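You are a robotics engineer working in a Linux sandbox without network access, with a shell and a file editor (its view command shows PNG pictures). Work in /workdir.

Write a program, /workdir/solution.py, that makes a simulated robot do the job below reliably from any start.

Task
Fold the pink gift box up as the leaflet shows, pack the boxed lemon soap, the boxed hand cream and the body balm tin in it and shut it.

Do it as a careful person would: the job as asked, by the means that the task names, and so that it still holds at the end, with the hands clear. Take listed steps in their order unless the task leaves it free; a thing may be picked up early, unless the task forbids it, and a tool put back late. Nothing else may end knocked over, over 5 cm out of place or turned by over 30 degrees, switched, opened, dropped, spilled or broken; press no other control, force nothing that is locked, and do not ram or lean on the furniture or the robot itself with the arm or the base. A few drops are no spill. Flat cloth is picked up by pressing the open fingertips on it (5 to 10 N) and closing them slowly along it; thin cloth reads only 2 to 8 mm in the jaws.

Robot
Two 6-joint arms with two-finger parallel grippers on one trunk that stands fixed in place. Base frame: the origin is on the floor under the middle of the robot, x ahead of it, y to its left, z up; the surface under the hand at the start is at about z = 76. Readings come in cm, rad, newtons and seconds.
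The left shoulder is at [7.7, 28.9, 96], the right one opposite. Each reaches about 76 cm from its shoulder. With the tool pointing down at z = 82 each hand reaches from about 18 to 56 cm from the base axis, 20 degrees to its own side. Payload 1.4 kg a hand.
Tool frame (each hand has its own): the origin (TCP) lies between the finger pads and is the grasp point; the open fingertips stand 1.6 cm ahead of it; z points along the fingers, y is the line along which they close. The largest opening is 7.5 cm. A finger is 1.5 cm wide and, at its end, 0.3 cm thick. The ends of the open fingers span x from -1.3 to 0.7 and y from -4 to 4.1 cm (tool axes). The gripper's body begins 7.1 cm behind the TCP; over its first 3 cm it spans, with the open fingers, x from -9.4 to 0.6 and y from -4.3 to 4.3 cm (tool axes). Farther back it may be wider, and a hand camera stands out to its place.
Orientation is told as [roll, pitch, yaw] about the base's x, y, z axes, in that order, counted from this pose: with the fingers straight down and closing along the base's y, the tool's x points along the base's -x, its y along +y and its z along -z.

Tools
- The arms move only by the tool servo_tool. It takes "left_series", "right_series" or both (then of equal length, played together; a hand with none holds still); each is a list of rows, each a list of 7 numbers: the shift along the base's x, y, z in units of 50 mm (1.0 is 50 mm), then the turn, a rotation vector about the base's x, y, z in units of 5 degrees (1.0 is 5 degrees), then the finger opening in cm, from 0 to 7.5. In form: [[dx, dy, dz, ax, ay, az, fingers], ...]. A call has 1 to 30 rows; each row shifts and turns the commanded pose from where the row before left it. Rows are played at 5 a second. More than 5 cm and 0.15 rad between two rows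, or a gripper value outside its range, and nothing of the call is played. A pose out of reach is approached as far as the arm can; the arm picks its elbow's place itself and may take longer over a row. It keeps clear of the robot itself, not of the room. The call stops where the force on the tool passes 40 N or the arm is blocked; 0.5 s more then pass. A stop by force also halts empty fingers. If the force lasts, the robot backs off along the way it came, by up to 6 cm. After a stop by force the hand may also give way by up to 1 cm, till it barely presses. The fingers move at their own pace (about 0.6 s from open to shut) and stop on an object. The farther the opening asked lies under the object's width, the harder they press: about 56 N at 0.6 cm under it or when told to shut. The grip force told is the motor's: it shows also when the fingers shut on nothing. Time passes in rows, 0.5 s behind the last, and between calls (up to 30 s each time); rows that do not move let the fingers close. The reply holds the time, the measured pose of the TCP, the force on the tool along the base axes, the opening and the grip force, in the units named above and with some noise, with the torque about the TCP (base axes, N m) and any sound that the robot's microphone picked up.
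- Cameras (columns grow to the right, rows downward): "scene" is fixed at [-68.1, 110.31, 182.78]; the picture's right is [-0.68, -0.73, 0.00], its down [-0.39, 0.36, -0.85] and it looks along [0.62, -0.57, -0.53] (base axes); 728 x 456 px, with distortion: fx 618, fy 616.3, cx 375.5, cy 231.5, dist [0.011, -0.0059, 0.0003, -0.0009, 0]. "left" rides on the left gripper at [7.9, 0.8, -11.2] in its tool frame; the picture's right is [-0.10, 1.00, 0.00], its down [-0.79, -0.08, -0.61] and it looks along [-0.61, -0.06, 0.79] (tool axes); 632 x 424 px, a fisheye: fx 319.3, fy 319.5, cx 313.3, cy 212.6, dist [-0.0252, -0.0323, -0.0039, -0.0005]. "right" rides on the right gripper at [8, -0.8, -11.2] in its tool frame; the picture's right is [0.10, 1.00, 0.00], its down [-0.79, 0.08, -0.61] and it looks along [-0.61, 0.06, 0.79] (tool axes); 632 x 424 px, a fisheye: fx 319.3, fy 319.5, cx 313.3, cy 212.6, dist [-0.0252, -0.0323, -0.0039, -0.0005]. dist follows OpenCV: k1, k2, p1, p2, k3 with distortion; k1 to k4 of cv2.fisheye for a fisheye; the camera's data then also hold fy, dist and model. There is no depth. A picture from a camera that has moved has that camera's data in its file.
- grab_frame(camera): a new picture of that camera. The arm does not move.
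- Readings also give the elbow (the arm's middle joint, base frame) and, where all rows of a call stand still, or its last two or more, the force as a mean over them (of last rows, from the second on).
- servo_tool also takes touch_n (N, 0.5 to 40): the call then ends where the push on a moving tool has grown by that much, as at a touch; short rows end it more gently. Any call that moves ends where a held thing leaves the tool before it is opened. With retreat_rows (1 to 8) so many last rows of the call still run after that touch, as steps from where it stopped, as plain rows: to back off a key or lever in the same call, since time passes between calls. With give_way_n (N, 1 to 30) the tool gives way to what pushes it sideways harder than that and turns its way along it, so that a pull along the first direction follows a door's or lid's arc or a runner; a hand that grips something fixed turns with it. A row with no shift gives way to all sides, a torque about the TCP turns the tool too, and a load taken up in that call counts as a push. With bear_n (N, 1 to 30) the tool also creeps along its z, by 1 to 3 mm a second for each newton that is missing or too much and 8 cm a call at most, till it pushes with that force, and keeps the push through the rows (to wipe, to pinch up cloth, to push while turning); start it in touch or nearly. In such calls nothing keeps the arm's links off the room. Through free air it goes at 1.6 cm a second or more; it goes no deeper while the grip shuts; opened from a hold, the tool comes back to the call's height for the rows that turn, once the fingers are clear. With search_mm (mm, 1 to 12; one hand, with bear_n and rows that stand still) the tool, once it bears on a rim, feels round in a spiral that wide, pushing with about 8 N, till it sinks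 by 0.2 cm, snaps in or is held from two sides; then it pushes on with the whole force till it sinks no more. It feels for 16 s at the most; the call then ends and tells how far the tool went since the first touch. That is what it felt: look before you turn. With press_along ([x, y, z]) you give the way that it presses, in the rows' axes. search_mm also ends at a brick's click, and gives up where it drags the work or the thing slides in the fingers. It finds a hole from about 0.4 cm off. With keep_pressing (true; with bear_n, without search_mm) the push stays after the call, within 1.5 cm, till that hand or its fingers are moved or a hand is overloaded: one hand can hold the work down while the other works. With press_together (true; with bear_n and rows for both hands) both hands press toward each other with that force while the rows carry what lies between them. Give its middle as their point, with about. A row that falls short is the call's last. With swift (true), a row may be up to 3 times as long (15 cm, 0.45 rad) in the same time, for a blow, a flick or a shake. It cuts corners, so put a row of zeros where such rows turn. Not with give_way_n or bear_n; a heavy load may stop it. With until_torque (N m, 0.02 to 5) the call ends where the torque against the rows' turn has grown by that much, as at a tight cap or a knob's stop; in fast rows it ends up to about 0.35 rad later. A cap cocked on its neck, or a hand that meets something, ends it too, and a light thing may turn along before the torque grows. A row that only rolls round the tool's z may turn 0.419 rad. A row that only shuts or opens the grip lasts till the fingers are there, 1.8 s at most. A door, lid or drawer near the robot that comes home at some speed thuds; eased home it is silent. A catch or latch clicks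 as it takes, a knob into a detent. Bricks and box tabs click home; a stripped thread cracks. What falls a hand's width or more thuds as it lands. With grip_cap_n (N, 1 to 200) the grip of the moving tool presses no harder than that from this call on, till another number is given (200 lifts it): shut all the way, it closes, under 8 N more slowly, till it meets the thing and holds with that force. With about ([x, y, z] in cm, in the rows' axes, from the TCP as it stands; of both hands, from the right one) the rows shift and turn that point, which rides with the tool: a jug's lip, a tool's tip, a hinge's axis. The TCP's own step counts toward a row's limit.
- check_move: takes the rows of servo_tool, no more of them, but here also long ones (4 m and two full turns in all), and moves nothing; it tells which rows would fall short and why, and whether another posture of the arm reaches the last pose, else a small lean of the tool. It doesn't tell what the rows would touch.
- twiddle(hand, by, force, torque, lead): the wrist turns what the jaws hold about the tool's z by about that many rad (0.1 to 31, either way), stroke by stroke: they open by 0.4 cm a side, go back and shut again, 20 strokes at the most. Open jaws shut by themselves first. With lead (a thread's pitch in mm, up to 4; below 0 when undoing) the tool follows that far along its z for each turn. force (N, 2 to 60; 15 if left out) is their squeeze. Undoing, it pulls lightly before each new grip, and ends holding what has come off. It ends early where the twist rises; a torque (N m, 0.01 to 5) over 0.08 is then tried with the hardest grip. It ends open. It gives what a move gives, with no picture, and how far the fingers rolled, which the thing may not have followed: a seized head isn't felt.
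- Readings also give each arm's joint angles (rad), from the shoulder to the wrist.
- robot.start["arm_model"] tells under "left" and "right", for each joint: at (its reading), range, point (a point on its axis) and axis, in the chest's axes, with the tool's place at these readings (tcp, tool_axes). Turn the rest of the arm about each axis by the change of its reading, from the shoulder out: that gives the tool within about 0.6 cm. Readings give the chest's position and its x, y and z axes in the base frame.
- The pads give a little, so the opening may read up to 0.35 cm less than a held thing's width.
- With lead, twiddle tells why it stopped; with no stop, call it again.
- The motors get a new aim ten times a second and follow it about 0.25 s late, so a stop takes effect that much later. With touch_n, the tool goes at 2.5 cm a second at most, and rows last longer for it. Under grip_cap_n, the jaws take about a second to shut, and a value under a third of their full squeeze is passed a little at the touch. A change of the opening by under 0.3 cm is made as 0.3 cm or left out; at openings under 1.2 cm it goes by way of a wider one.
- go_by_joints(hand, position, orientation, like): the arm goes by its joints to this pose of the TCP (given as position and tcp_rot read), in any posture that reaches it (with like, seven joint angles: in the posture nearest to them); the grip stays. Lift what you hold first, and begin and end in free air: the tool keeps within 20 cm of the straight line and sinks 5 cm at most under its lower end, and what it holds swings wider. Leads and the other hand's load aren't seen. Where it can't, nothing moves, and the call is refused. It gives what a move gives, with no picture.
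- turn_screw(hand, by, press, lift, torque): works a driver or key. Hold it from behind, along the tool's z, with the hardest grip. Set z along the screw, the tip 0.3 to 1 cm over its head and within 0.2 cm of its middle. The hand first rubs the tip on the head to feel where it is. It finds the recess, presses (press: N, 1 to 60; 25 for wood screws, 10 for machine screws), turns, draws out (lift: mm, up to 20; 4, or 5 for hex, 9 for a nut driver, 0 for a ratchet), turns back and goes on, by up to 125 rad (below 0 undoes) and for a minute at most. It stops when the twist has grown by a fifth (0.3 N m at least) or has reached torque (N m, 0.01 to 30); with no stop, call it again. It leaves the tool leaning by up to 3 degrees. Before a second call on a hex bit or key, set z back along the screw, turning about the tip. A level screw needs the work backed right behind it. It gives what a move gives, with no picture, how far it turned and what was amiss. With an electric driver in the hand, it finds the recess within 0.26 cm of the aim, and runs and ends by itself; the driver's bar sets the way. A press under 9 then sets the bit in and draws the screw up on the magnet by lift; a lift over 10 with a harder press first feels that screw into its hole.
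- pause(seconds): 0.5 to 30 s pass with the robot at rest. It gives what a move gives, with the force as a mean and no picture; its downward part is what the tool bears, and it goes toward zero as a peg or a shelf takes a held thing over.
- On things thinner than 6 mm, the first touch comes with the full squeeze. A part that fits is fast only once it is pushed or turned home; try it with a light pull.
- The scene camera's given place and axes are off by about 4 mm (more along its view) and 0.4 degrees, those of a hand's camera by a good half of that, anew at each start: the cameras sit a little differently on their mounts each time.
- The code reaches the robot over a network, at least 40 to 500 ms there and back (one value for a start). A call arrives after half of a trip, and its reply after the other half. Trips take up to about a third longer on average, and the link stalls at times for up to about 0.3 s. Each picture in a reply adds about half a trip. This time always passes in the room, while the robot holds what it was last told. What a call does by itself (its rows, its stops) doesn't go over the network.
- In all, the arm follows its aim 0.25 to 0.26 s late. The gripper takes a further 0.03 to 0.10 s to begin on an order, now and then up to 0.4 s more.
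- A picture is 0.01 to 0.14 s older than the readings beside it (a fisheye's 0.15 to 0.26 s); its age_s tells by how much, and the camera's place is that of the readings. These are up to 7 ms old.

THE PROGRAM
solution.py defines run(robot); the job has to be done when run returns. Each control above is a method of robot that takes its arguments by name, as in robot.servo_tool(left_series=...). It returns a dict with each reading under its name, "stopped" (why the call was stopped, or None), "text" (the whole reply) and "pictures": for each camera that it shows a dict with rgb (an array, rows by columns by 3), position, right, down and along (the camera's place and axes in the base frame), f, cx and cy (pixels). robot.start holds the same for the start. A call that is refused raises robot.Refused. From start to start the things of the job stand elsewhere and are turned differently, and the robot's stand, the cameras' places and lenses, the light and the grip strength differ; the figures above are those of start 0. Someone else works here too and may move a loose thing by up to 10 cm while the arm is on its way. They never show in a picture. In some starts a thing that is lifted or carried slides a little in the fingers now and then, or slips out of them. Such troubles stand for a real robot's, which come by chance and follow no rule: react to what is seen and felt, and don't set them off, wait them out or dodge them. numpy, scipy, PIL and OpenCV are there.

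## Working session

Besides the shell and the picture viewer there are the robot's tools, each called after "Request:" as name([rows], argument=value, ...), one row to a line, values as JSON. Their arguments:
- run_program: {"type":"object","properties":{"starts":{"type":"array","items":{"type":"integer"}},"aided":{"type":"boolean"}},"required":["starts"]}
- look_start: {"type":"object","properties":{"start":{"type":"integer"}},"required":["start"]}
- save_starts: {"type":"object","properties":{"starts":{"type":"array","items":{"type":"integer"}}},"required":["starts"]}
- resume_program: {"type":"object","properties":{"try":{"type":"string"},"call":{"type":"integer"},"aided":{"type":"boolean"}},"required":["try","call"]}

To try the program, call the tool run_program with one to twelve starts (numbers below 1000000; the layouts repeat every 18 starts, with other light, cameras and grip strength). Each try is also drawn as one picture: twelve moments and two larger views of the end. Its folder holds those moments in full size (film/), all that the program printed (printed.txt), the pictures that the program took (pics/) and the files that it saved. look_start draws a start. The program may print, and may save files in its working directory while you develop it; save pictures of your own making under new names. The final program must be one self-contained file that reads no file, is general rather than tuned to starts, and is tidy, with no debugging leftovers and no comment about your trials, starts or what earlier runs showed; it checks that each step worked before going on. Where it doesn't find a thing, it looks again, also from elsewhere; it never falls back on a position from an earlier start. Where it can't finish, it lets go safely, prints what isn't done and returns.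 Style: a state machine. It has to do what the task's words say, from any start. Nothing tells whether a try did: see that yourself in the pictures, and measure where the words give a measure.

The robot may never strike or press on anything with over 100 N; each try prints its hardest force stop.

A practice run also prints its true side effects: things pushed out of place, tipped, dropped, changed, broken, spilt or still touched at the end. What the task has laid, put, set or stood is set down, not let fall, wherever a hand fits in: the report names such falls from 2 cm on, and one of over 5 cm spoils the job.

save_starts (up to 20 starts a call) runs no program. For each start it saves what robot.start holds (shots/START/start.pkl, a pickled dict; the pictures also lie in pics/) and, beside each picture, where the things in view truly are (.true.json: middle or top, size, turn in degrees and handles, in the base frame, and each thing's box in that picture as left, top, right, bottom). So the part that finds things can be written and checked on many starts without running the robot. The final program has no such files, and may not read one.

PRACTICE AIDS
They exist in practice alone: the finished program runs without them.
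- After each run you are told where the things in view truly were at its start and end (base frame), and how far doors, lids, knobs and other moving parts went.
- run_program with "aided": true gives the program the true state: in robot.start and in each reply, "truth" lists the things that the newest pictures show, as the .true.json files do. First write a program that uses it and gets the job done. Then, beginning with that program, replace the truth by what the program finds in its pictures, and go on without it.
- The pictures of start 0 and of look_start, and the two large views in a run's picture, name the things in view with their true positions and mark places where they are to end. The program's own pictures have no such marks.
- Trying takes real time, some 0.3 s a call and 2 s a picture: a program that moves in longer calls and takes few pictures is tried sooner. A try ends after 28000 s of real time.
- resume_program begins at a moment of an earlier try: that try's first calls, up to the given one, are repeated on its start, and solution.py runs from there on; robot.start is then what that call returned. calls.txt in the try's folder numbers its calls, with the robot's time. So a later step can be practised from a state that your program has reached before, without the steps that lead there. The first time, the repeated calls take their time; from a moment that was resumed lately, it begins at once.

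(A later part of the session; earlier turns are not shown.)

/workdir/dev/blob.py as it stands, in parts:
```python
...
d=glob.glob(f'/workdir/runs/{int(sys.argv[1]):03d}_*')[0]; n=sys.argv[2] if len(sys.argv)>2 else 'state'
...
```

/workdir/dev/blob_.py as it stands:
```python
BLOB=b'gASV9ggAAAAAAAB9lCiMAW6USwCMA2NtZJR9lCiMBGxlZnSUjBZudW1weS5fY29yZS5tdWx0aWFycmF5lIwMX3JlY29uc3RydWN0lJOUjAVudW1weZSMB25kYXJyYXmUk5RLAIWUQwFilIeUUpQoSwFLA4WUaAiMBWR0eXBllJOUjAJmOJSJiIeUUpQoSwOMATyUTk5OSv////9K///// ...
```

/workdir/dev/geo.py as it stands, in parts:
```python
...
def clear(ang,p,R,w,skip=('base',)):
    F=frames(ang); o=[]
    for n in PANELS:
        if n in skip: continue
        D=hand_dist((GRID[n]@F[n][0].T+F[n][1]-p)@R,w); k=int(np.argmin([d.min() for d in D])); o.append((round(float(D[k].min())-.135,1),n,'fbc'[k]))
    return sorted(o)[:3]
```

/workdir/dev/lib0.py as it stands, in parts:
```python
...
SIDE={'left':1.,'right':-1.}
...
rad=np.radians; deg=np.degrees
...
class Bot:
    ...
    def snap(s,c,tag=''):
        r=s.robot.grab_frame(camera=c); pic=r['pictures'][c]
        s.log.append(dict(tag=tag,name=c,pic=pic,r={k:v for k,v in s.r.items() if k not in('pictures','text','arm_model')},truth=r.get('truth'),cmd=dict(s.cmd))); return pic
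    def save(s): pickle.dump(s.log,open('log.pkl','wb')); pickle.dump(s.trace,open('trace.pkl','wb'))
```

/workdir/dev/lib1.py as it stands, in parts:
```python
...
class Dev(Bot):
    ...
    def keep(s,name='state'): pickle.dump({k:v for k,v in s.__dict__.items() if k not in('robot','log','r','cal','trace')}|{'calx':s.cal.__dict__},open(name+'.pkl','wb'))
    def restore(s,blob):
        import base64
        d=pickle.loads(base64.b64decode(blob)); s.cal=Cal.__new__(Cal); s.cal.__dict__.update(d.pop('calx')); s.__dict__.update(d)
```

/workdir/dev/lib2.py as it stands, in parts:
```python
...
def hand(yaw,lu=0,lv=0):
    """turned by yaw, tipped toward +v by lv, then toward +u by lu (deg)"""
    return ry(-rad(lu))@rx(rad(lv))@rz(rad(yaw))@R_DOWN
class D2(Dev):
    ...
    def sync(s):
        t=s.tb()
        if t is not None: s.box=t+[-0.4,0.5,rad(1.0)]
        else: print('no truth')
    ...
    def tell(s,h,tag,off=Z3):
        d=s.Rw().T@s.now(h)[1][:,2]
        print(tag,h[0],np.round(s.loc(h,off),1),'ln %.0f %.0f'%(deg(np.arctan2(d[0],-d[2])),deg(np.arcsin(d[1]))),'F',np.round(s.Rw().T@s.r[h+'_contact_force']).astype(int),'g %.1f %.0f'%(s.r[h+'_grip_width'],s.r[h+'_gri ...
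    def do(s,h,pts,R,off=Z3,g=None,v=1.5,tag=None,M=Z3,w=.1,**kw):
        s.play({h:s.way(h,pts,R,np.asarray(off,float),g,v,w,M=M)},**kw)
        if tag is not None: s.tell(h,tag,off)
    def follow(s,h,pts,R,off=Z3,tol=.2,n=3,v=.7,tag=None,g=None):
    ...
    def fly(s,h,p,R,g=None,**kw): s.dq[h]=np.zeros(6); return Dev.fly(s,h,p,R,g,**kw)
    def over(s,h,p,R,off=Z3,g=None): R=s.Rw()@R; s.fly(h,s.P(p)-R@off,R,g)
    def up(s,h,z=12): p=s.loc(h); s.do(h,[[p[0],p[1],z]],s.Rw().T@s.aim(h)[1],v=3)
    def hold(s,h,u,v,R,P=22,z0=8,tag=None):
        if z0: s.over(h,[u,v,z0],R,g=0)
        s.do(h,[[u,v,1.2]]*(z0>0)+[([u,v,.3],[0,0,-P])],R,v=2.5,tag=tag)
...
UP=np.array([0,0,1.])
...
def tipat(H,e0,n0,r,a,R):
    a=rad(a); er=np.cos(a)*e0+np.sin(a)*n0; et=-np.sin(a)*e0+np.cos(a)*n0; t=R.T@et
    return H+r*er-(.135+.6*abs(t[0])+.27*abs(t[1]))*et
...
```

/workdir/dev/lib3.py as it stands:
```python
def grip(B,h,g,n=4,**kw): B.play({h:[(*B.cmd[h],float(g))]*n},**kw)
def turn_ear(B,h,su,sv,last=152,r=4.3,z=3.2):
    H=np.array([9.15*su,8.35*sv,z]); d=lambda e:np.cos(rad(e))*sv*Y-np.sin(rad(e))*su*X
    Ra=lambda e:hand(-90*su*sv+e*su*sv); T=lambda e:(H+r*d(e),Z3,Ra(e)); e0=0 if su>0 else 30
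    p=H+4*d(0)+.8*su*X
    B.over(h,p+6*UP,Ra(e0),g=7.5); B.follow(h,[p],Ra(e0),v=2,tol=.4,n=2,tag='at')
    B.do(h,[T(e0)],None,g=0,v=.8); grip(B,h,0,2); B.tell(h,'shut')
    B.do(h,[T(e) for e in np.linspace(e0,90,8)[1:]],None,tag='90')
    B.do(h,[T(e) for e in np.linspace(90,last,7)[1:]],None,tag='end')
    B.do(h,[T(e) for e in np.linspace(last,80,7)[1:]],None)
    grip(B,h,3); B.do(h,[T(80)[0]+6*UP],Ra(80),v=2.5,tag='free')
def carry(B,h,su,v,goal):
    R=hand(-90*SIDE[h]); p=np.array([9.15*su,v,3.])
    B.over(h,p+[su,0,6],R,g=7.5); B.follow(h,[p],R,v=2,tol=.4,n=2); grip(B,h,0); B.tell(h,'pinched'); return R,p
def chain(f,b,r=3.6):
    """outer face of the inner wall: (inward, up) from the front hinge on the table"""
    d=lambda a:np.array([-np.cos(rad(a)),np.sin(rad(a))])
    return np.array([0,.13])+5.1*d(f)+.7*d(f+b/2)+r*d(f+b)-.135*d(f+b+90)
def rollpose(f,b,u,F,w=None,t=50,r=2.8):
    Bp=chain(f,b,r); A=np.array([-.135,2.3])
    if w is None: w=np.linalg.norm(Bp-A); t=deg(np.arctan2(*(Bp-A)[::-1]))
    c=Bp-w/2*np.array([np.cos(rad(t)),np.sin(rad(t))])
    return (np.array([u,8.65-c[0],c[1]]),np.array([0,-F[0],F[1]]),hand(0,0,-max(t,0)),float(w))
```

Request:
resume_program(try="026_start5", call=292, aided=true)

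```text
start 5: the program ran to its end; ended at 657 s after 22 calls; force stops 0; side effects: gb box is still touched; gb box inner is still touched; picture: runs/029_start5/film.png
truly, at the start (base frame, cm): pink gift box middle [35.7, -5.3, 76.1], turned -178.0 degrees; boxed lemon soap middle [58.9, 0.0, 78.3], turned -98.0 degrees; pink gift box inside top [35.7, -5.4, 76.3], turned -178.0 degrees; boxed hand cream middle [56.5, -13.8, 78.3], turned -98.0 degrees; body balm tin middle [54.4, -26.2, 78.2], turned -100.0 degrees; pink gift box right front ear middle [23.5, 5.5, 76.1], turned to -0.0 degrees (shut 90.0, open 0.0); pink gift box back wall middle [36.2, -16.5, 76.1], turned to -0.0 degrees (shut 90.0, open 0.0); pink gift box lid middle [36.6, -27.2, 76.1], turned to 0.0 degrees (shut 90.0, open 0.0); pink gift box front wall middle [35.2, 6.0, 76.1], turned to -0.0 degrees (shut 90.0, open 0.0); pink gift box wall top middle [35.1, 8.8, 76.1], turned to -0.0 degrees (shut 90.0, open 0.0); pink gift box right side middle [24.0, -5.8, 76.1], turned to 0.0 degrees (shut 90.0, open 0.0); pink gift box right lid wing middle [26.0, -28.0, 76.1], turned to 0.0 degrees (shut 90.0, open 0.0); pink gift box right back ear middle [24.5, -16.9, 76.1], turned to 0.0 degrees (shut 90.0, open 0.0); pink gift box inner wall middle [35.0, 11.7, 76.1], turned to -0.0 degrees (shut 90.0, open 0.0); pink gift box left lid wing middle [47.3, -27.0, 76.1], turned to 0.0 degrees (shut 90.0, open 0.0); pink gift box left back ear middle [47.9, -15.9, 76.1], turned to 0.0 degrees (shut 90.0, open 0.0)
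truly, at the end (base frame, cm): pink gift box middle [33.8, -10.7, 76.1], turned 179.0 degrees; boxed lemon soap middle [58.9, 0.0, 78.3], turned -98.0 degrees; pink gift box inside top [33.8, -10.9, 76.3], turned 179.0 degrees; boxed hand cream middle [56.5, -13.8, 78.3], turned -98.0 degrees; body balm tin middle [54.4, -26.2, 78.2], turned -100.0 degrees; pink gift box wall top middle [33.9, -4.1, 81.1], turned to 39.9 degrees (shut 90.0, open 0.0); pink gift box inner wall middle [33.9, -6.9, 81.6], turned to 21.3 degrees (shut 90.0, open 0.0); pink gift box front wall middle [34.0, -2.9, 78.6], turned to 110.4 degrees (shut 90.0, open 0.0); pink gift box back wall middle [33.7, -21.9, 76.1], turned to 0.1 degrees (shut 90.0, open 0.0); pink gift box right front ear middle [24.8, -4.8, 79.1], turned to 149.3 degrees (shut 90.0, open 0.0); pink gift box right back ear middle [25.7, -19.5, 79.7], turned to 78.1 degrees (shut 90.0, open 0.0); pink gift box left back ear middle [41.6, -19.8, 79.7], turned to 77.5 degrees (shut 90.0, open 0.0); pink gift box right side middle [23.4, -10.5, 78.4], turned to 60.8 degrees (shut 90.0, open 0.0); pink gift box left side middle [44.2, -10.8, 78.4], turned to 61.3 degrees (shut 90.0, open 0.0); pink gift box left front ear middle [43.0, -5.1, 79.1], turned to 150.4 degrees (shut 90.0, open 0.0); pink gift box lid middle [33.5, -32.6, 76.2], turned to -0.1 degrees (shut 90.0, open 0.0)
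truly, parts that move: pink gift box right front ear turns from 90 (shut) to 0 (open) degrees: -0 at the start, -0 to 149.6 on the way, 149.3 at the end; pink gift box back wall turns from 90 (shut) to 0 (open) degrees: -0 at the start, -0 to 0.1 on the way, 0.1 at the end; pink gift box lid turns from 90 (shut) to 0 (open) degrees: 0 at the start, -0.1 to 0 on the way, -0.1 at the end; pink gift box front wall turns from 90 (shut) to 0 (open) degrees: -0 at the start, -0.1 to 110.4 on the way, 110.4 at the end; pink gift box wall top turns from 90 (shut) to 0 (open) degrees: -0 at the start, -0 to 40.9 on the way, 39.9 at the end; pink gift box right side turns from 90 (shut) to 0 (open) degrees: 0 at the start, 0 to 76.1 on the way, 60.8 at the end; pink gift box right lid wing turns from 90 (shut) to 0 (open) degrees: 0 at the start, 0 to 0.2 on the way, 0.2 at the end; pink gift box right back ear turns from 90 (shut) to 0 (open) degrees: 0 at the start, 0 to 78.2 on the way, 78.1 at the end
down3 l [-1.4 20.5  0.4] ln -0 -50 F [ 0 -1 -1] g 0.0 44 Fbe=78 Ffe=61 Fs=85 Nbe=78 Nfe=77 Ns=76 iw=10 |33.8,-10.7,179,t0
under l [-1.3 18.4  0.3] ln 0 -50 F [0 4 1] g 0.0 44 Fbe=78 Ffe=61 Fs=85 Nbe=78 Nfe=77 Ns=76 iw=12 wt=2 |33.8,-10.7,179,t0
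20 l [-1.3 16.6  4.7] ln -1 -51 F [-1  3 -1] g 0.0 44 Fbe=78 Ffe=62 Fs=83 Nbe=78 Nfe=77 Ns=76 fw=18 iw=23 wt=9 |33.8,-10.7,179,t0
50 l [-1.6 12.9  7.2] ln -2 -51 F [0 2 0] g 0.0 44 Fbe=78 Ffe=74 Fs=75 Nbe=78 Nfe=77 Ns=76 fw=48 iw=22 wt=9 |33.8,-10.7,179,t0
85 l [-1.5  7.3  8.5] ln -1 -51 F [-2  3  1] g 0.0 44 Fbe=78 Ffe=89 Fs=75 Nbe=78 Nfe=89 Ns=73 fw=88 iw=20 wt=7 |33.8,-10.7,179,t0
open l [-1.2  8.   7.5] ln -0 -53 F [0 1 3] g 5.0 0 Fbe=78 Ffe=92 Fs=75 Nbe=78 Nfe=92 Ns=74 fw=91 iw=19 wt=7 |33.8,-10.7,179,t0
b72 l [-1.1  6.4  5.6] ln -0 -55 F [0 3 6] g 5.5 2 Fbe=78 Ffe=110 Fs=75 Nbe=78 Nfe=108 Ns=74 fw=95 iw=31 wt=18 |33.8,-10.7,179,t0
b95 l [-1.3  6.3  4.9] ln -1 -47 F [0 3 8] g 4.7 4 Fbe=78 Ffe=116 Fs=74 Nbe=78 Nfe=115 Ns=74 fw=96 iw=34 wt=33 |33.8,-10.7,179,t0
b120 l [-1.4  6.2  5.2] ln -2 -37 F [-1  7 10] g 3.8 1 Fbe=78 Ffe=120 Fs=74 Nbe=78 Nfe=122 Ns=74 fw=97 iw=35 wt=35 |33.8,-10.7,179,t0
b145 l [-1.4  6.4  5.6] ln -2 -26 F [-2  9 14] g 2.9 9 Fbe=78 Ffe=121 Fs=74 Nbe=78 Nfe=122 Ns=74 fw=97 iw=36 wt=36 |33.8,-10.7,179,t0
b165 l [-1.3  6.   5.7] ln -1 -19 F [-2  5 15] g 1.8 3 Fbe=78 Ffe=148 Fs=71 Nbe=78 Nfe=148 Ns=71 fw=103 iw=28 wt=37 |33.8,-10.7,179,t0
shut l [-1.2  5.7  5.6] ln 0 -8 F [-2  3 12] g 0.0 44 Fbe=78 Ffe=150 Fs=63 Nbe=78 Nfe=149 Ns=63 fw=109 iw=21 wt=40 |33.8,-10.7,179,t0
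```

```bash
cd /workdir/dev; cat > e15.py <<'EOF'
def run(robot):
    B=D2(robot); B.restore(BLOB); h='left'; u=-1.5; R=hand(0,0,-50); Rh=hand(90,0,36)
    B.over(h,[u,22,5],R,g=0); B.hold('right',0,10.3,Rh,22,z0=10); B.sync()
    B.follow(h,[[u,20.5,.45]],R,v=2)
    B.do(h,[([u,19.2,.25],[0,-1,-1]),([u,18,.25],[0,-3,-1])],R,v=.5,tag='under')
    P=lambda f,b,F,w=None,r=3.2:rollpose(f,b,u,F,w,50,r)
    B.do(h,[P(2,30,(3,4),0,3.7),P(3,50,(4,4),0,3.5)],R,v=.6,tag=50)
    B.do(h,[P(3,70,(6,3),0),P(3,90,(7,0),0)],R,v=.8,tag=90)
    B.do(h,[P(3,115,(7,-3),0)],R,v=.8,tag=115)
    B.do(h,[P(0,90,(0,0),0),P(0,60,(0,0),0),P(0,35,(0,0),0)],R,v=.8,tag='free')
    B.do('right',[[0,10.3,1.2],[0,-1.5,1.2]],Rh,v=2.5); B.hold('right',0,-1.5,Rh,22,z0=0); B.sync(); B.tell('right','held')
    B.keep(); B.save()
    B.do(h,[P(5,70,(3,1),0),P(25,80,(3.5,0),0),P(45,80,(3.5,-1),0)],R,v=.8,tag=45)
    B.do(h,[P(60,80,(3,-2),0)],R,v=.8,tag=60); B.do(h,[P(60,80,(3,-2),5)],R,v=.4,tag='open')
    B.do(h,[P(72,85,(3,-3),5.5)],R,v=.6,tag=72)
EOF
./mk.sh lib0.py lib1.py lib2.py lib3.py blob_.py e15.py && python3 mock.py
```

```text
built
mock ok 15 calls
```

```bash
cd /workdir/dev; python3 - <<'EOF'
s=open('lib3.py').read()
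s=s.replace("A=np.array([-.135,2.3])","A=np.array([-.135-2.4*np.cos(rad(f)),2.4])")
open('lib3.py','w').write(s)
EOF
cat >> e15.py <<'EOF'
    for b in (92,110,130,150,168):
        B.do(h,[P(86,b-9,(3,-4)),P(86,b,(3,-5))],R,v=.4,w=.06,tag=f'b{b}')
    B.snap('right')
    p=[u,8.35,2.3]; B.do(h,[(p,[0,-3,-4],hand(0),0.)],R,v=.4,w=.06); grip(B,h,0,2); B.tell(h,'shut'); B.snap('right'); B.snap(h)
    B.keep('end'); B.save()
EOF
./mk.sh lib0.py lib1.py lib2.py lib3.py blob_.py e15.py && python3 mock.py
```

```text
built
mock ok 22 calls
```

Request:
resume_program(try="026_start5", call=292, aided=true)

```text
start 5: the program ran to its end; ended at 668 s after 27 calls; force stops 0; side effects: gb box is still touched; picture: runs/030_start5/film.png
truly, at the start (base frame, cm): pink gift box middle [35.7, -5.3, 76.1], turned -178.0 degrees; boxed lemon soap middle [58.9, 0.0, 78.3], turned -98.0 degrees; pink gift box inside top [35.7, -5.4, 76.3], turned -178.0 degrees; boxed hand cream middle [56.5, -13.8, 78.3], turned -98.0 degrees; body balm tin middle [54.4, -26.2, 78.2], turned -100.0 degrees; pink gift box right front ear middle [23.5, 5.5, 76.1], turned to -0.0 degrees (shut 90.0, open 0.0); pink gift box back wall middle [36.2, -16.5, 76.1], turned to -0.0 degrees (shut 90.0, open 0.0); pink gift box lid middle [36.6, -27.2, 76.1], turned to 0.0 degrees (shut 90.0, open 0.0); pink gift box front wall middle [35.2, 6.0, 76.1], turned to -0.0 degrees (shut 90.0, open 0.0); pink gift box wall top middle [35.1, 8.8, 76.1], turned to -0.0 degrees (shut 90.0, open 0.0); pink gift box right side middle [24.0, -5.8, 76.1], turned to 0.0 degrees (shut 90.0, open 0.0); pink gift box right lid wing middle [26.0, -28.0, 76.1], turned to 0.0 degrees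 (shut 90.0, open 0.0); pink gift box right back ear middle [24.5, -16.9, 76.1], turned to 0.0 degrees (shut 90.0, open 0.0); pink gift box inner wall middle [35.0, 11.7, 76.1], turned to -0.0 degrees (shut 90.0, open 0.0); pink gift box left lid wing middle [47.3, -27.0, 76.1], turned to 0.0 degrees (shut 90.0, open 0.0); pink gift box left back ear middle [47.9, -15.9, 76.1], turned to 0.0 degrees (shut 90.0, open 0.0)
truly, at the end (base frame, cm): pink gift box middle [33.8, -10.8, 76.1], turned 179.0 degrees; boxed lemon soap middle [58.9, 0.0, 78.3], turned -98.0 degrees; pink gift box inside top [33.8, -11.0, 76.3], turned 179.0 degrees; boxed hand cream middle [56.5, -13.8, 78.3], turned -98.0 degrees; body balm tin middle [54.4, -26.2, 78.2], turned -100.0 degrees; pink gift box front wall middle [34.0, 0.4, 76.2], turned to 0.1 degrees (shut 90.0, open 0.0); pink gift box right front ear middle [27.0, -1.8, 79.3], turned to 77.3 degrees (shut 90.0, open 0.0); pink gift box wall top middle [34.0, 3.2, 76.4], turned to 34.6 degrees (shut 90.0, open 0.0); pink gift box left front ear middle [40.8, -1.2, 78.9], turned to 61.4 degrees (shut 90.0, open 0.0); pink gift box inner wall middle [34.0, 5.2, 78.4], turned to 14.3 degrees (shut 90.0, open 0.0); pink gift box back wall middle [33.7, -22.0, 76.1], turned to 0.1 degrees (shut 90.0, open 0.0); pink gift box left back ear middle [40.3, -19.9, 78.9], turned to 77.4 degrees (shut 90.0, open 0.0); pink gift box right back ear middle [26.6, -19.6, 79.3], turned to 78.1 degrees (shut 90.0, open 0.0); pink gift box right side middle [24.0, -10.7, 78.6], turned to 76.1 degrees (shut 90.0, open 0.0); pink gift box left side middle [43.2, -10.9, 78.7], turned to 84.9 degrees (shut 90.0, open 0.0); pink gift box lid middle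 [33.5, -32.7, 76.2], turned to -0.1 degrees (shut 90.0, open 0.0)
truly, parts that move: pink gift box right front ear turns from 90 (shut) to 0 (open) degrees: -0 at the start, -0 to 77.4 on the way, 77.3 at the end; pink gift box back wall turns from 90 (shut) to 0 (open) degrees: -0 at the start, -0.5 to 0.1 on the way, 0.1 at the end; pink gift box lid turns from 90 (shut) to 0 (open) degrees: 0 at the start, -0.1 to 0.1 on the way, -0.1 at the end; pink gift box front wall turns from 90 (shut) to 0 (open) degrees: -0 at the start, -0.1 to 7.7 on the way, 0.1 at the end; pink gift box wall top turns from 90 (shut) to 0 (open) degrees: -0 at the start, -0 to 72.2 on the way, 34.6 at the end; pink gift box right side turns from 90 (shut) to 0 (open) degrees: 0 at the start, 0 to 76.1 on the way, 76.1 at the end; pink gift box right lid wing turns from 90 (shut) to 0 (open) degrees: 0 at the start, 0 to 0.2 on the way, 0.2 at the end; pink gift box right back ear turns from 90 (shut) to 0 (open) degrees: 0 at the start, 0 to 78.2 on the way, 78.1 at the end
under l [-1.4 18.5  0.2] ln -1 -50 F [-1  3  0] g 0.0 44 Fbe=78 Ffe=61 Fs=85 Nbe=78 Nfe=77 Ns=76 iw=11 wt=1 |33.8,-10.7,179,t0
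50 l [-1.4 16.5  4. ] ln -2 -53 F [ 1  4 -2] g 0.0 43 Fbe=78 Ffe=61 Fs=85 Nbe=78 Nfe=77 Ns=76 fw=8 iw=31 wt=17 |33.8,-10.7,179,t0
90 l [-1.4 13.7  4.5] ln -2 -52 F [ 1  4 -2] g 0.0 44 Fbe=78 Ffe=61 Fs=85 Nbe=78 Nfe=77 Ns=76 fw=2 iw=34 wt=55 |33.8,-10.7,179,t0
115 l [-1.4 12.6  4.1] ln -1 -51 F [-2  3  1] g 0.0 44 Fbe=78 Ffe=61 Fs=85 Nbe=78 Nfe=77 Ns=76 iw=34 wt=72 |33.8,-10.7,179,t0
free l [-1.  17.3  2.3] ln 0 -50 F [ 0 -1  0] g 0.0 44 Fbe=78 Ffe=61 Fs=85 Nbe=78 Nfe=77 Ns=76 iw=16 wt=35 |33.8,-10.7,179,t0
held r [-0.2 -1.7  0.4] ln -1 34 F [-1 -2 26] g 0.0 43 Fbe=78 Ffe=61 Fs=85 Nbe=78 Nfe=77 Ns=76 iw=16 wt=35 |33.8,-10.8,179,t0
45 l [-1.7 10.5  6.8] ln -2 -51 F [ 0  0 -1] g 0.0 44 Fbe=77 Ffe=61 Fs=85 Nbe=78 Nfe=77 Ns=76 iw=14 wt=35 |33.8,-10.8,179,t0
60 l [-1.6  8.9  7.1] ln -1 -50 F [-1  1  0] g 0.0 44 Fbe=77 Ffe=61 Fs=85 Nbe=78 Nfe=77 Ns=76 iw=14 wt=35 |33.8,-10.8,179,t0
open l [-1.2 10.1  5.6] ln -0 -50 F [ 0 -1  1] g 5.0 0 Fbe=77 Ffe=61 Fs=85 Nbe=78 Nfe=77 Ns=76 iw=14 wt=35 |33.8,-10.8,179,t0
72 l [-1.6  9.1  4.4] ln -0 -49 F [-1  1  2] g 5.5 0 Fbe=77 Ffe=61 Fs=85 Nbe=78 Nfe=77 Ns=76 iw=14 wt=35 |33.8,-10.8,179,t0
b92 l [-1.8  8.   2.8] ln -0 -43 F [-1  0  0] g 5.2 0 Fbe=77 Ffe=61 Fs=85 Nbe=78 Nfe=77 Ns=76 iw=14 wt=35 |33.8,-10.8,179,t0
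b110 l [-1.6  7.6  2.7] ln -0 -34 F [-1  0  0] g 4.6 0 Fbe=77 Ffe=61 Fs=85 Nbe=78 Nfe=77 Ns=76 iw=14 wt=35 |33.8,-10.8,179,t0
b130 l [-1.4  7.4  2.4] ln -0 -24 F [-3  3  1] g 3.5 0 Fbe=77 Ffe=61 Fs=85 Nbe=78 Nfe=77 Ns=76 iw=14 wt=35 |33.8,-10.8,179,t0
b150 l [-1.2  7.1  1.9] ln 0 -13 F [-1  2  0] g 2.5 0 Fbe=77 Ffe=61 Fs=85 Nbe=78 Nfe=77 Ns=76 iw=14 wt=35 |33.8,-10.8,179,t0
b168 l [-0.9  6.7  1.6] ln 1 -4 F [0 2 1] g 1.6 0 Fbe=77 Ffe=61 Fs=85 Nbe=78 Nfe=77 Ns=76 iw=14 wt=35 |33.8,-10.8,179,t0
shut l [-0.9  6.8  1.6] ln 1 -3 F [-1  1  0] g 0.0 44 Fbe=77 Ffe=61 Fs=85 Nbe=78 Nfe=77 Ns=76 iw=14 wt=35 |33.8,-10.8,179,t0
```

```bash
cd /workdir/dev; python3 - <<'EOF'
s=open('lib3.py').read()
s=s.replace("def chain(f,b,r=3.6):","def chain(f,b,r=3.6,k=.65):").replace("d(f+b/2)","d(f+min(k*b,45+b/4))")
open('lib3.py','w').write(s)
EOF
grep -n "" ../runs/030_start5/calls.txt | sed -n '300,312p'
cat > e16.py <<'EOF'
def run(robot):
    B=D2(robot); B.restore(BLOB); h='left'; u=-1.5; R=hand(0,0,-50)
    P=lambda f,b,F,w=None,r=3.0:rollpose(f,b,u,F,w,50,r)
    Q=lambda f,r,F:([u,8.65+r*np.cos(rad(f))+.4*np.sin(rad(f)),max(.25,.13+r*np.sin(rad(f))-.4*np.cos(rad(f)))],[0,-F[0],F[1]])
    B.do(h,[[u,16,.5],([u,14.4,.25],[0,-4,-1])],R,v=.7,tag='in')
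    B.do(h,[Q(8,5.5,(5,4)),Q(20,5.2,(5,4))],R,v=.4,tag=20)
    B.do(h,[Q(35,4.6,(5,3)),Q(50,4.2,(5,3))],R,v=.5,tag=50)
    B.do(h,[Q(70,4,(6,1)),Q(86,4,(6,0))],R,v=.5,tag=86)
    B.do(h,[Q(70,4,(0,0)),Q(45,4,(0,0)),Q(30,4.5,(0,0)),[u,15,5],[u,15,8]],R,v=1,tag='free')
    B.do(h,[P(38,45,(0,0),0),P(38,45,(0,0),5)],R,v=.6,tag='open')
    B.do(h,[P(50,58,(1,0),5.2),P(65,70,(2,-1),5.4)],R,v=.6,tag=65)
    B.do(h,[P(76,82,(3,-3),5.4)],R,v=.6,tag=76)
    for b in (96,112,130,150,168):
        B.do(h,[P(85,b-8,(3,-4)),P(86,b,(3,-5))],R,v=.4,w=.06,tag=f'b{b}')
    B.snap('right')
    p=[u,8.35,2.3]; B.do(h,[(p,[0,-3,-4],hand(0),0.)],R,v=.4,w=.06); grip(B,h,0,2); B.tell(h,'shut'); B.snap('right'); B.snap(h)
    B.keep(); B.save()
EOF
python3 blob.py 30; ./mk.sh lib0.py lib1.py lib2.py lib3.py blob_.py e16.py && python3 mock.py
```

```text
300:300 635.2 s servo_tool
301:301 636.8 s servo_tool
302:302 638.0 s servo_tool
303:303 640.5 s servo_tool
304:304 643.5 s servo_tool
305:305 645.5 s servo_tool
306:306 648.7 s servo_tool
307:307 650.2 s servo_tool
308:308 652.4 s servo_tool
309:309 653.8 s servo_tool
310:310 656.0 s servo_tool
311:311 657.9 s servo_tool
312:312 659.7 s servo_tool
built
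mock ok 15 calls
```

Request:
resume_program(try="030_start5", call=305, aided=true)

```text
start 5: the program ran to its end; ended at 677 s after 18 calls; force stops 0; side effects: gb box is still touched; gb box inner is still touched; picture: runs/031_start5/film.png
truly, at the start (base frame, cm): pink gift box middle [35.7, -5.3, 76.1], turned -178.0 degrees; boxed lemon soap middle [58.9, 0.0, 78.3], turned -98.0 degrees; pink gift box inside top [35.7, -5.4, 76.3], turned -178.0 degrees; boxed hand cream middle [56.5, -13.8, 78.3], turned -98.0 degrees; body balm tin middle [54.4, -26.2, 78.2], turned -100.0 degrees; pink gift box right front ear middle [23.5, 5.5, 76.1], turned to -0.0 degrees (shut 90.0, open 0.0); pink gift box back wall middle [36.2, -16.5, 76.1], turned to -0.0 degrees (shut 90.0, open 0.0); pink gift box lid middle [36.6, -27.2, 76.1], turned to 0.0 degrees (shut 90.0, open 0.0); pink gift box front wall middle [35.2, 6.0, 76.1], turned to -0.0 degrees (shut 90.0, open 0.0); pink gift box wall top middle [35.1, 8.8, 76.1], turned to -0.0 degrees (shut 90.0, open 0.0); pink gift box right side middle [24.0, -5.8, 76.1], turned to 0.0 degrees (shut 90.0, open 0.0); pink gift box right lid wing middle [26.0, -28.0, 76.1], turned to 0.0 degrees (shut 90.0, open 0.0); pink gift box right back ear middle [24.5, -16.9, 76.1], turned to 0.0 degrees (shut 90.0, open 0.0); pink gift box inner wall middle [35.0, 11.7, 76.1], turned to -0.0 degrees (shut 90.0, open 0.0); pink gift box left lid wing middle [47.3, -27.0, 76.1], turned to 0.0 degrees (shut 90.0, open 0.0); pink gift box left back ear middle [47.9, -15.9, 76.1], turned to 0.0 degrees (shut 90.0, open 0.0)
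truly, at the end (base frame, cm): pink gift box middle [33.8, -10.8, 76.1], turned 179.0 degrees; boxed lemon soap middle [58.9, 0.0, 78.3], turned -98.0 degrees; pink gift box inside top [33.8, -11.0, 76.3], turned 179.0 degrees; boxed hand cream middle [56.5, -13.8, 78.3], turned -98.0 degrees; body balm tin middle [54.4, -26.2, 78.2], turned -100.0 degrees; pink gift box wall top middle [33.9, -2.9, 81.4], turned to 63.1 degrees (shut 90.0, open 0.0); pink gift box inner wall middle [33.9, -5.7, 81.8], turned to 15.3 degrees (shut 90.0, open 0.0); pink gift box front wall middle [33.9, -2.4, 78.7], turned to 94.2 degrees (shut 90.0, open 0.0); pink gift box right front ear middle [26.8, -4.0, 79.1], turned to 123.2 degrees (shut 90.0, open 0.0); pink gift box back wall middle [33.7, -22.1, 76.1], turned to 0.1 degrees (shut 90.0, open 0.0); pink gift box left front ear middle [41.1, -4.3, 79.1], turned to 123.9 degrees (shut 90.0, open 0.0); pink gift box right back ear middle [26.9, -19.6, 79.1], turned to 78.1 degrees (shut 90.0, open 0.0); pink gift box left back ear middle [40.5, -19.9, 79.1], turned to 77.4 degrees (shut 90.0, open 0.0); pink gift box right side middle [24.3, -10.7, 78.7], turned to 80.8 degrees (shut 90.0, open 0.0); pink gift box left side middle [43.4, -11.0, 78.7], turned to 80.6 degrees (shut 90.0, open 0.0); pink gift box lid middle [33.5, -32.8, 76.2], turned to -0.1 degrees (shut 90.0, open 0.0)
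truly, parts that move: pink gift box right front ear turns from 90 (shut) to 0 (open) degrees: -0 at the start, -0 to 123.2 on the way, 123.2 at the end; pink gift box back wall turns from 90 (shut) to 0 (open) degrees: -0 at the start, -0.5 to 0.1 on the way, 0.1 at the end; pink gift box lid turns from 90 (shut) to 0 (open) degrees: 0 at the start, -0.1 to 0.1 on the way, -0.1 at the end; pink gift box front wall turns from 90 (shut) to 0 (open) degrees: -0 at the start, -0.1 to 94.2 on the way, 94.2 at the end; pink gift box wall top turns from 90 (shut) to 0 (open) degrees: -0 at the start, -0 to 72.2 on the way, 63.1 at the end; pink gift box right side turns from 90 (shut) to 0 (open) degrees: 0 at the start, 0 to 80.9 on the way, 80.8 at the end; pink gift box right lid wing turns from 90 (shut) to 0 (open) degrees: 0 at the start, 0 to 0.2 on the way, 0.2 at the end; pink gift box right back ear turns from 90 (shut) to 0 (open) degrees: 0 at the start, 0 to 78.2 on the way, 78.1 at the end
in l [-1.3 14.3  0.7] ln -1 -51 F [-1  1  1] g 0.0 44 Fbe=77 Ffe=61 Fs=85 Nbe=78 Nfe=77 Ns=76 fw=1 iw=16 wt=36 |33.8,-10.8,179,t0
20 l [-1.2 13.5  2.2] ln -1 -53 F [ 0  5 -2] g 0.0 44 Fbe=77 Ffe=62 Fs=83 Nbe=78 Nfe=77 Ns=76 fw=18 iw=16 wt=44 |33.8,-10.8,179,t0
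50 l [-1.2 11.4  4.5] ln -2 -54 F [0 6 0] g 0.0 44 Fbe=77 Ffe=76 Fs=76 Nbe=78 Nfe=77 Ns=76 fw=50 iw=16 wt=47 |33.8,-10.8,179,t0
86 l [-1.1  8.5  5.6] ln -2 -54 F [-1  3  1] g 0.0 43 Fbe=77 Ffe=89 Fs=76 Nbe=78 Nfe=90 Ns=73 fw=83 iw=16 wt=41 |33.8,-10.8,179,t0
free l [-1.6 15.5  7.3] ln -1 -49 F [-1  0 -1] g 0.0 44 Fbe=77 Ffe=78 Fs=76 Nbe=78 Nfe=78 Ns=73 fw=36 iw=16 wt=35 |33.8,-10.8,179,t0
open l [-1.  15.2  5.1] ln 0 -50 F [0 0 1] g 5.0 0 Fbe=77 Ffe=78 Fs=76 Nbe=78 Nfe=78 Ns=73 fw=37 iw=16 wt=35 |33.8,-10.8,179,t0
65 l [-1.4 10.6  5.8] ln -1 -51 F [-1  2  2] g 5.3 0 Fbe=77 Ffe=80 Fs=76 Nbe=78 Nfe=79 Ns=73 fw=61 iw=17 wt=43 |33.8,-10.8,179,t0
76 l [-1.4  8.7  5.1] ln -1 -51 F [-1  2  2] g 5.3 1 Fbe=77 Ffe=83 Fs=76 Nbe=78 Nfe=83 Ns=72 fw=69 iw=22 wt=56 |33.8,-10.8,179,t0
b96 l [-1.4  6.7  4.8] ln -2 -45 F [-1  0  5] g 4.8 4 Fbe=77 Ffe=104 Fs=77 Nbe=78 Nfe=109 Ns=75 fw=86 iw=24 wt=55 |33.8,-10.8,179,t0
b112 l [-1.4  6.4  4.8] ln -1 -37 F [-2  2  5] g 4.2 2 Fbe=77 Ffe=115 Fs=80 Nbe=78 Nfe=121 Ns=78 fw=94 iw=24 wt=54 |33.8,-10.8,179,t0
b130 l [-1.4  6.5  5.2] ln -2 -28 F [-2  6  9] g 3.4 2 Fbe=77 Ffe=115 Fs=81 Nbe=78 Nfe=122 Ns=79 fw=94 iw=25 wt=54 |33.8,-10.8,179,t0
b150 l [-1.4  6.7  5.5] ln -1 -18 F [-2  7 12] g 2.6 8 Fbe=77 Ffe=116 Fs=81 Nbe=78 Nfe=122 Ns=80 fw=93 iw=26 wt=55 |33.8,-10.8,179,t0
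b168 l [-1.3  6.8  5.8] ln -1 -8 F [-4  7 15] g 1.6 0 Fbe=77 Ffe=123 Fs=81 Nbe=78 Nfe=123 Ns=81 fw=94 iw=23 wt=58 |33.8,-10.8,179,t0
shut l [-1.2  6.9  5.8] ln -1 -6 F [-1  5 16] g 0.0 44 Fbe=77 Ffe=124 Fs=81 Nbe=78 Nfe=123 Ns=81 fw=94 iw=15 wt=63 |33.8,-10.8,179,t0
```

```bash
cd /workdir/dev; cat e9.py e10.py
```

```text
def run(robot):
    B=D2(robot); B.restore(BLOB); B.fly('left',[28,22,92],R_DOWN); X=np.array([1.,0,0]); Y=np.array([0,1.,0]); Rh=hand(0,0,-20)
    for k in range(2): pinch(B,'right',14.29*X-4*Y,X,90,P=22)
    B.fly('right',[34,-26,90],hand(60)); B.hold('left',1,3,Rh,18); B.sync()
    side(B,'right',1,-4,20); B.snap('right'); B.fly('right',[30,-28,92],R_DOWN); B.sync(); B.drag('left',38,-5); B.up('left')
    for k in range(2): pinch(B,'left',-14.29*X+3*Y,-X,-90)
    B.snap('left'); B.fly('left',[28,22,92],R_DOWN); B.hold('right',-1,-3,hand(0,0,20),18); B.sync()
    side(B,'left',-1,4,20); B.snap('left'); B.snap('right'); B.snap('scene')
    B.save(); B.keep()
def run(robot):
    B=D2(robot); B.restore(BLOB); X=np.array([1.,0,0]); Y=np.array([0,1.,0]); B.fly('left',[28,22,92],R_DOWN); B.up('right'); B.fly('right',[34,-24,92],R_DOWN)
    B.hold('left',0,4,hand(0,0,-30),12); B.sync(); R=hand(90,0,30); H=np.array([9.15,-4,.13]); h='right'
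    T=lambda a,r=4:tipat(H,X,UP,r,a,R)
    B.over(h,[15,-4,8],R,g=0); B.do(h,[[15,-4,2.5]],R)
    a0=60
    for a,dw in ((130,0),(130,15),(150,0),(170,0),(178,15)):
        B.follow(h,[T(k) for k in np.linspace(a0,a,5)],R,tag=f'to {a} ')
        if dw: B.r=robot.pause(seconds=dw); B.tell(h,'dwell')
        B.do(h,[T(k) for k in np.linspace(a,45,6)],R,tag='free'); B.r=robot.pause(seconds=10); print('later',B.ang())
    B.up(h); B.snap('right'); B.snap('left'); B.snap('scene')
    B.save(); B.keep()
```

```bash
cd /workdir/dev; cat >> lib3.py <<'EOF'
class Count:
    def __init__(s,r,n): s._r=r; s.n=n; s.start=r.start
    def __getattr__(s,k): s.n+=1; return getattr(s._r,k)
def mark(B,name): B.keep(name); print('MARK',name,B.robot.n)
def overfold(B,h,su,a0,P=24):
    sd=SIDE[h]; R=hand(-60*sd if su<0 else -90*sd,0,-30*sd); H=np.array([9.15*su,4*sd,.13]); T=lambda a,r=4:tipat(H,su*X,UP,r,a,R)
    p=T(a0-8,4.2)*[1,1,0]+su*X; B.over(h,p+8*UP,R,g=0); B.do(h,[p+2.5*UP],R)
    B.follow(h,[T(k) for k in np.linspace(a0,135,4)],R,n=0); B.do(h,[(T(146),[-8*su,0,-P])],R,tag='press',v=.5)
    B.do(h,[T(k) for k in np.linspace(135,75,5)],R,tag='free'); B.up(h,12)
def move_box(B,h,su,v,goal):
    R,p=carry(B,h,su,v,None); B.box=np.array(goal,float); B.follow(h,[p],R,v=1.5,tag='moved'); grip(B,h,4); B.up(h,10); B.sync()
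def park(B,h): B.up(h,12); B.fly(h,[28,14 if h=='left' else -28,92],hand(0))
def holdb(B,h,v,P=20): B.hold(h,0,v,hand(-90*SIDE[h],0,-35*SIDE[h]),P,z0=10); B.sync()
EOF
cat > e17.py <<'EOF'
def run(robot):
    B=D2(Count(robot,180)); B.restore(BLOB)
    overfold(B,'right',1,84); park(B,'right'); park(B,'left'); holdb(B,'right',-3)
    overfold(B,'left',-1,60); park(B,'right'); B.sync(); move_box(B,'left',-1,2,[33,-9,np.pi]); park(B,'left'); holdb(B,'right',-3); mark(B,'s1')
    for su in (-1,1): turn_ear(B,'left',su,1,164,4.6,3.6); B.sync()
    park(B,'left'); park(B,'right'); holdb(B,'left',3)
    for su in (-1,1): turn_ear(B,'right',su,-1,164,4.6,3.6); B.sync()
    park(B,'right'); park(B,'left'); B.sync(); mark(B,'s2'); B.save()
EOF
sed -i "s/B.follow(h,\[p\],Ra(e0),v=2,tol=.4,n=2,tag='at')/B.follow(h,[p],Ra(e0),v=2,tol=.4,n=2)/; s/; B.tell(h,'shut')\n//; s/np.linspace(e0,90,8)\[1:\]\],None,tag='90')/np.linspace(e0,90,8)[1:]],None)/" lib3.py
python3 blob.py 22; ./mk.sh lib0.py lib1.py lib2.py lib3.py blob_.py e17.py && python3 mock.py
```

```text
built
mock ok 82 calls
```

Request:
resume_program(try="022_start5", call=180, aided=true)

```text
start 5: the program ran to its end; ended at 399 s after 7 calls; force stops 0; side effects: gb box left side is still touched; gb box left front ear is still touched; picture: runs/032_start5/film.png
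truly, at the start (base frame, cm): pink gift box middle [35.7, -5.3, 76.1], turned -178.0 degrees; boxed lemon soap middle [58.9, 0.0, 78.3], turned -98.0 degrees; pink gift box inside top [35.7, -5.4, 76.3], turned -178.0 degrees; boxed hand cream middle [56.5, -13.8, 78.3], turned -98.0 degrees; body balm tin middle [54.4, -26.2, 78.2], turned -100.0 degrees; pink gift box right front ear middle [23.5, 5.5, 76.1], turned to -0.0 degrees (shut 90.0, open 0.0); pink gift box back wall middle [36.2, -16.5, 76.1], turned to -0.0 degrees (shut 90.0, open 0.0); pink gift box lid middle [36.6, -27.2, 76.1], turned to 0.0 degrees (shut 90.0, open 0.0); pink gift box front wall middle [35.2, 6.0, 76.1], turned to -0.0 degrees (shut 90.0, open 0.0); pink gift box wall top middle [35.1, 8.8, 76.1], turned to -0.0 degrees (shut 90.0, open 0.0); pink gift box right side middle [24.0, -5.8, 76.1], turned to 0.0 degrees (shut 90.0, open 0.0); pink gift box right lid wing middle [26.0, -28.0, 76.1], turned to 0.0 degrees (shut 90.0, open 0.0); pink gift box right back ear middle [24.5, -16.9, 76.1], turned to 0.0 degrees (shut 90.0, open 0.0); pink gift box inner wall middle [35.0, 11.7, 76.1], turned to -0.0 degrees (shut 90.0, open 0.0); pink gift box left lid wing middle [47.3, -27.0, 76.1], turned to 0.0 degrees (shut 90.0, open 0.0); pink gift box left back ear middle [47.9, -15.9, 76.1], turned to 0.0 degrees (shut 90.0, open 0.0)
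truly, at the end (base frame, cm): pink gift box middle [37.1, -5.8, 76.1], turned 174.0 degrees; boxed lemon soap middle [58.9, 0.0, 78.3], turned -98.0 degrees; pink gift box inside top [37.1, -6.0, 76.3], turned 174.0 degrees; boxed hand cream middle [56.5, -13.8, 78.3], turned -98.0 degrees; body balm tin middle [54.4, -26.2, 78.2], turned -100.0 degrees; pink gift box left side middle [44.9, -6.6, 78.3], turned to 121.8 degrees (shut 90.0, open 0.0); pink gift box front wall middle [38.2, 5.3, 76.2], turned to 0.0 degrees (shut 90.0, open 0.0); pink gift box left back ear middle [44.3, -17.7, 78.7], turned to -13.0 degrees (shut 90.0, open 0.0); pink gift box wall top middle [38.5, 8.2, 76.2], turned to -0.0 degrees (shut 90.0, open 0.0); pink gift box left front ear middle [46.5, 4.4, 78.6], turned to -11.7 degrees (shut 90.0, open 0.0); pink gift box inner wall middle [38.8, 11.0, 76.2], turned to -0.0 degrees (shut 90.0, open 0.0); pink gift box back wall middle [36.0, -17.0, 76.1], turned to 0.0 degrees (shut 90.0, open 0.0); pink gift box right front ear middle [27.9, 6.4, 78.4], turned to 0.3 degrees (shut 90.0, open 0.0); pink gift box right side middle [26.7, -4.8, 78.4], turned to 59.7 degrees (shut 90.0, open 0.0); gift board middle [56.8, -12.4, 76.5], turned -100.0 degrees; pink gift box left lid wing middle [45.5, -29.1, 76.2], turned to 0.1 degrees (shut 90.0, open 0.0)
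truly, parts that move: pink gift box right front ear turns from 90 (shut) to 0 (open) degrees: -0 at the start, -0 to 0.3 on the way, 0.3 at the end; pink gift box back wall turns from 90 (shut) to 0 (open) degrees: -0 at the start, -0 to -0 on the way, 0 at the end; pink gift box lid turns from 90 (shut) to 0 (open) degrees: 0 at the start, 0 to 0 on the way, 0 at the end; pink gift box front wall turns from 90 (shut) to 0 (open) degrees: -0 at the start, -0 to 0.1 on the way, 0 at the end; pink gift box wall top turns from 90 (shut) to 0 (open) degrees: -0 at the start, -0 to -0 on the way, -0 at the end; pink gift box right side turns from 90 (shut) to 0 (open) degrees: 0 at the start, 0 to 59.9 on the way, 59.7 at the end; pink gift box right lid wing turns from 90 (shut) to 0 (open) degrees: 0 at the start, 0 to 0 on the way, 0 at the end; pink gift box right back ear turns from 90 (shut) to 0 (open) degrees: 0 at the start, 0 to 0 on the way, 0 at the end
STOP stopped in row 9 (right hand): the arm was blocked (hand on something outside); the commanded pose is now the measured one
```

```bash
cd /workdir/dev; sed -i "s/    overfold(B,'right',1,84); park/    B.up('left'); holdb(B,'left',3); overfold(B,'right',1,84); park/" e17.py; ./mk.sh lib0.py lib1.py lib2.py lib3.py blob_.py e17.py && python3 mock.py
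```

```text
built
mock ok 85 calls
```

Request:
resume_program(try="022_start5", call=180, aided=true)

```text
start 5: the program ran to its end; ended at 407 s after 10 calls; force stops 0; side effects: gb box is still touched; gb box left side is still touched; picture: runs/033_start5/film.png
truly, at the start (base frame, cm): pink gift box middle [35.7, -5.3, 76.1], turned -178.0 degrees; boxed lemon soap middle [58.9, 0.0, 78.3], turned -98.0 degrees; pink gift box inside top [35.7, -5.4, 76.3], turned -178.0 degrees; boxed hand cream middle [56.5, -13.8, 78.3], turned -98.0 degrees; body balm tin middle [54.4, -26.2, 78.2], turned -100.0 degrees; pink gift box right front ear middle [23.5, 5.5, 76.1], turned to -0.0 degrees (shut 90.0, open 0.0); pink gift box back wall middle [36.2, -16.5, 76.1], turned to -0.0 degrees (shut 90.0, open 0.0); pink gift box lid middle [36.6, -27.2, 76.1], turned to 0.0 degrees (shut 90.0, open 0.0); pink gift box front wall middle [35.2, 6.0, 76.1], turned to -0.0 degrees (shut 90.0, open 0.0); pink gift box wall top middle [35.1, 8.8, 76.1], turned to -0.0 degrees (shut 90.0, open 0.0); pink gift box right side middle [24.0, -5.8, 76.1], turned to 0.0 degrees (shut 90.0, open 0.0); pink gift box right lid wing middle [26.0, -28.0, 76.1], turned to 0.0 degrees (shut 90.0, open 0.0); pink gift box right back ear middle [24.5, -16.9, 76.1], turned to 0.0 degrees (shut 90.0, open 0.0); pink gift box inner wall middle [35.0, 11.7, 76.1], turned to -0.0 degrees (shut 90.0, open 0.0); pink gift box left lid wing middle [47.3, -27.0, 76.1], turned to 0.0 degrees (shut 90.0, open 0.0); pink gift box left back ear middle [47.9, -15.9, 76.1], turned to 0.0 degrees (shut 90.0, open 0.0)
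truly, at the end (base frame, cm): pink gift box middle [36.4, -5.7, 76.1], turned 174.0 degrees; boxed lemon soap middle [58.9, 0.0, 78.3], turned -98.0 degrees; pink gift box inside top [36.4, -5.9, 76.3], turned 174.0 degrees; boxed hand cream middle [56.5, -13.8, 78.3], turned -98.0 degrees; body balm tin middle [54.4, -26.2, 78.2], turned -100.0 degrees; pink gift box left side middle [44.5, -6.6, 78.5], turned to 112.9 degrees (shut 90.0, open 0.0); pink gift box left back ear middle [44.0, -17.7, 78.8], turned to -13.2 degrees (shut 90.0, open 0.0); pink gift box front wall middle [37.6, 5.4, 76.1], turned to -0.0 degrees (shut 90.0, open 0.0); pink gift box left front ear middle [46.3, 4.5, 78.8], turned to -13.3 degrees (shut 90.0, open 0.0); pink gift box wall top middle [37.9, 8.3, 76.1], turned to 0.0 degrees (shut 90.0, open 0.0); pink gift box back wall middle [35.3, -16.9, 76.2], turned to 0.0 degrees (shut 90.0, open 0.0); pink gift box inner wall middle [38.2, 11.1, 76.1], turned to 0.0 degrees (shut 90.0, open 0.0); gift board middle [56.8, -12.4, 76.5], turned -100.0 degrees; pink gift box right side middle [26.0, -4.6, 78.4], turned to 59.7 degrees (shut 90.0, open 0.0); pink gift box right front ear middle [27.2, 6.5, 78.4], turned to 0.3 degrees (shut 90.0, open 0.0); pink gift box left lid wing middle [44.8, -29.0, 76.2], turned to 0.1 degrees (shut 90.0, open 0.0)
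truly, parts that move: pink gift box right front ear turns from 90 (shut) to 0 (open) degrees: -0 at the start, -0 to 0.3 on the way, 0.3 at the end; pink gift box back wall turns from 90 (shut) to 0 (open) degrees: -0 at the start, -0 to 0.3 on the way, 0 at the end; pink gift box lid turns from 90 (shut) to 0 (open) degrees: 0 at the start, 0 to 0 on the way, 0 at the end; pink gift box front wall turns from 90 (shut) to 0 (open) degrees: -0 at the start, -0 to -0 on the way, -0 at the end; pink gift box wall top turns from 90 (shut) to 0 (open) degrees: -0 at the start, -0 to -0 on the way, 0 at the end; pink gift box right side turns from 90 (shut) to 0 (open) degrees: 0 at the start, 0 to 59.9 on the way, 59.7 at the end; pink gift box right lid wing turns from 90 (shut) to 0 (open) degrees: 0 at the start, 0 to 0 on the way, 0 at the end; pink gift box right back ear turns from 90 (shut) to 0 (open) degrees: 0 at the start, 0 to 0 on the way, 0 at the end
STOP stopped in row 8 (right hand): the arm was blocked (hand on something outside); the commanded pose is now the measured one
```

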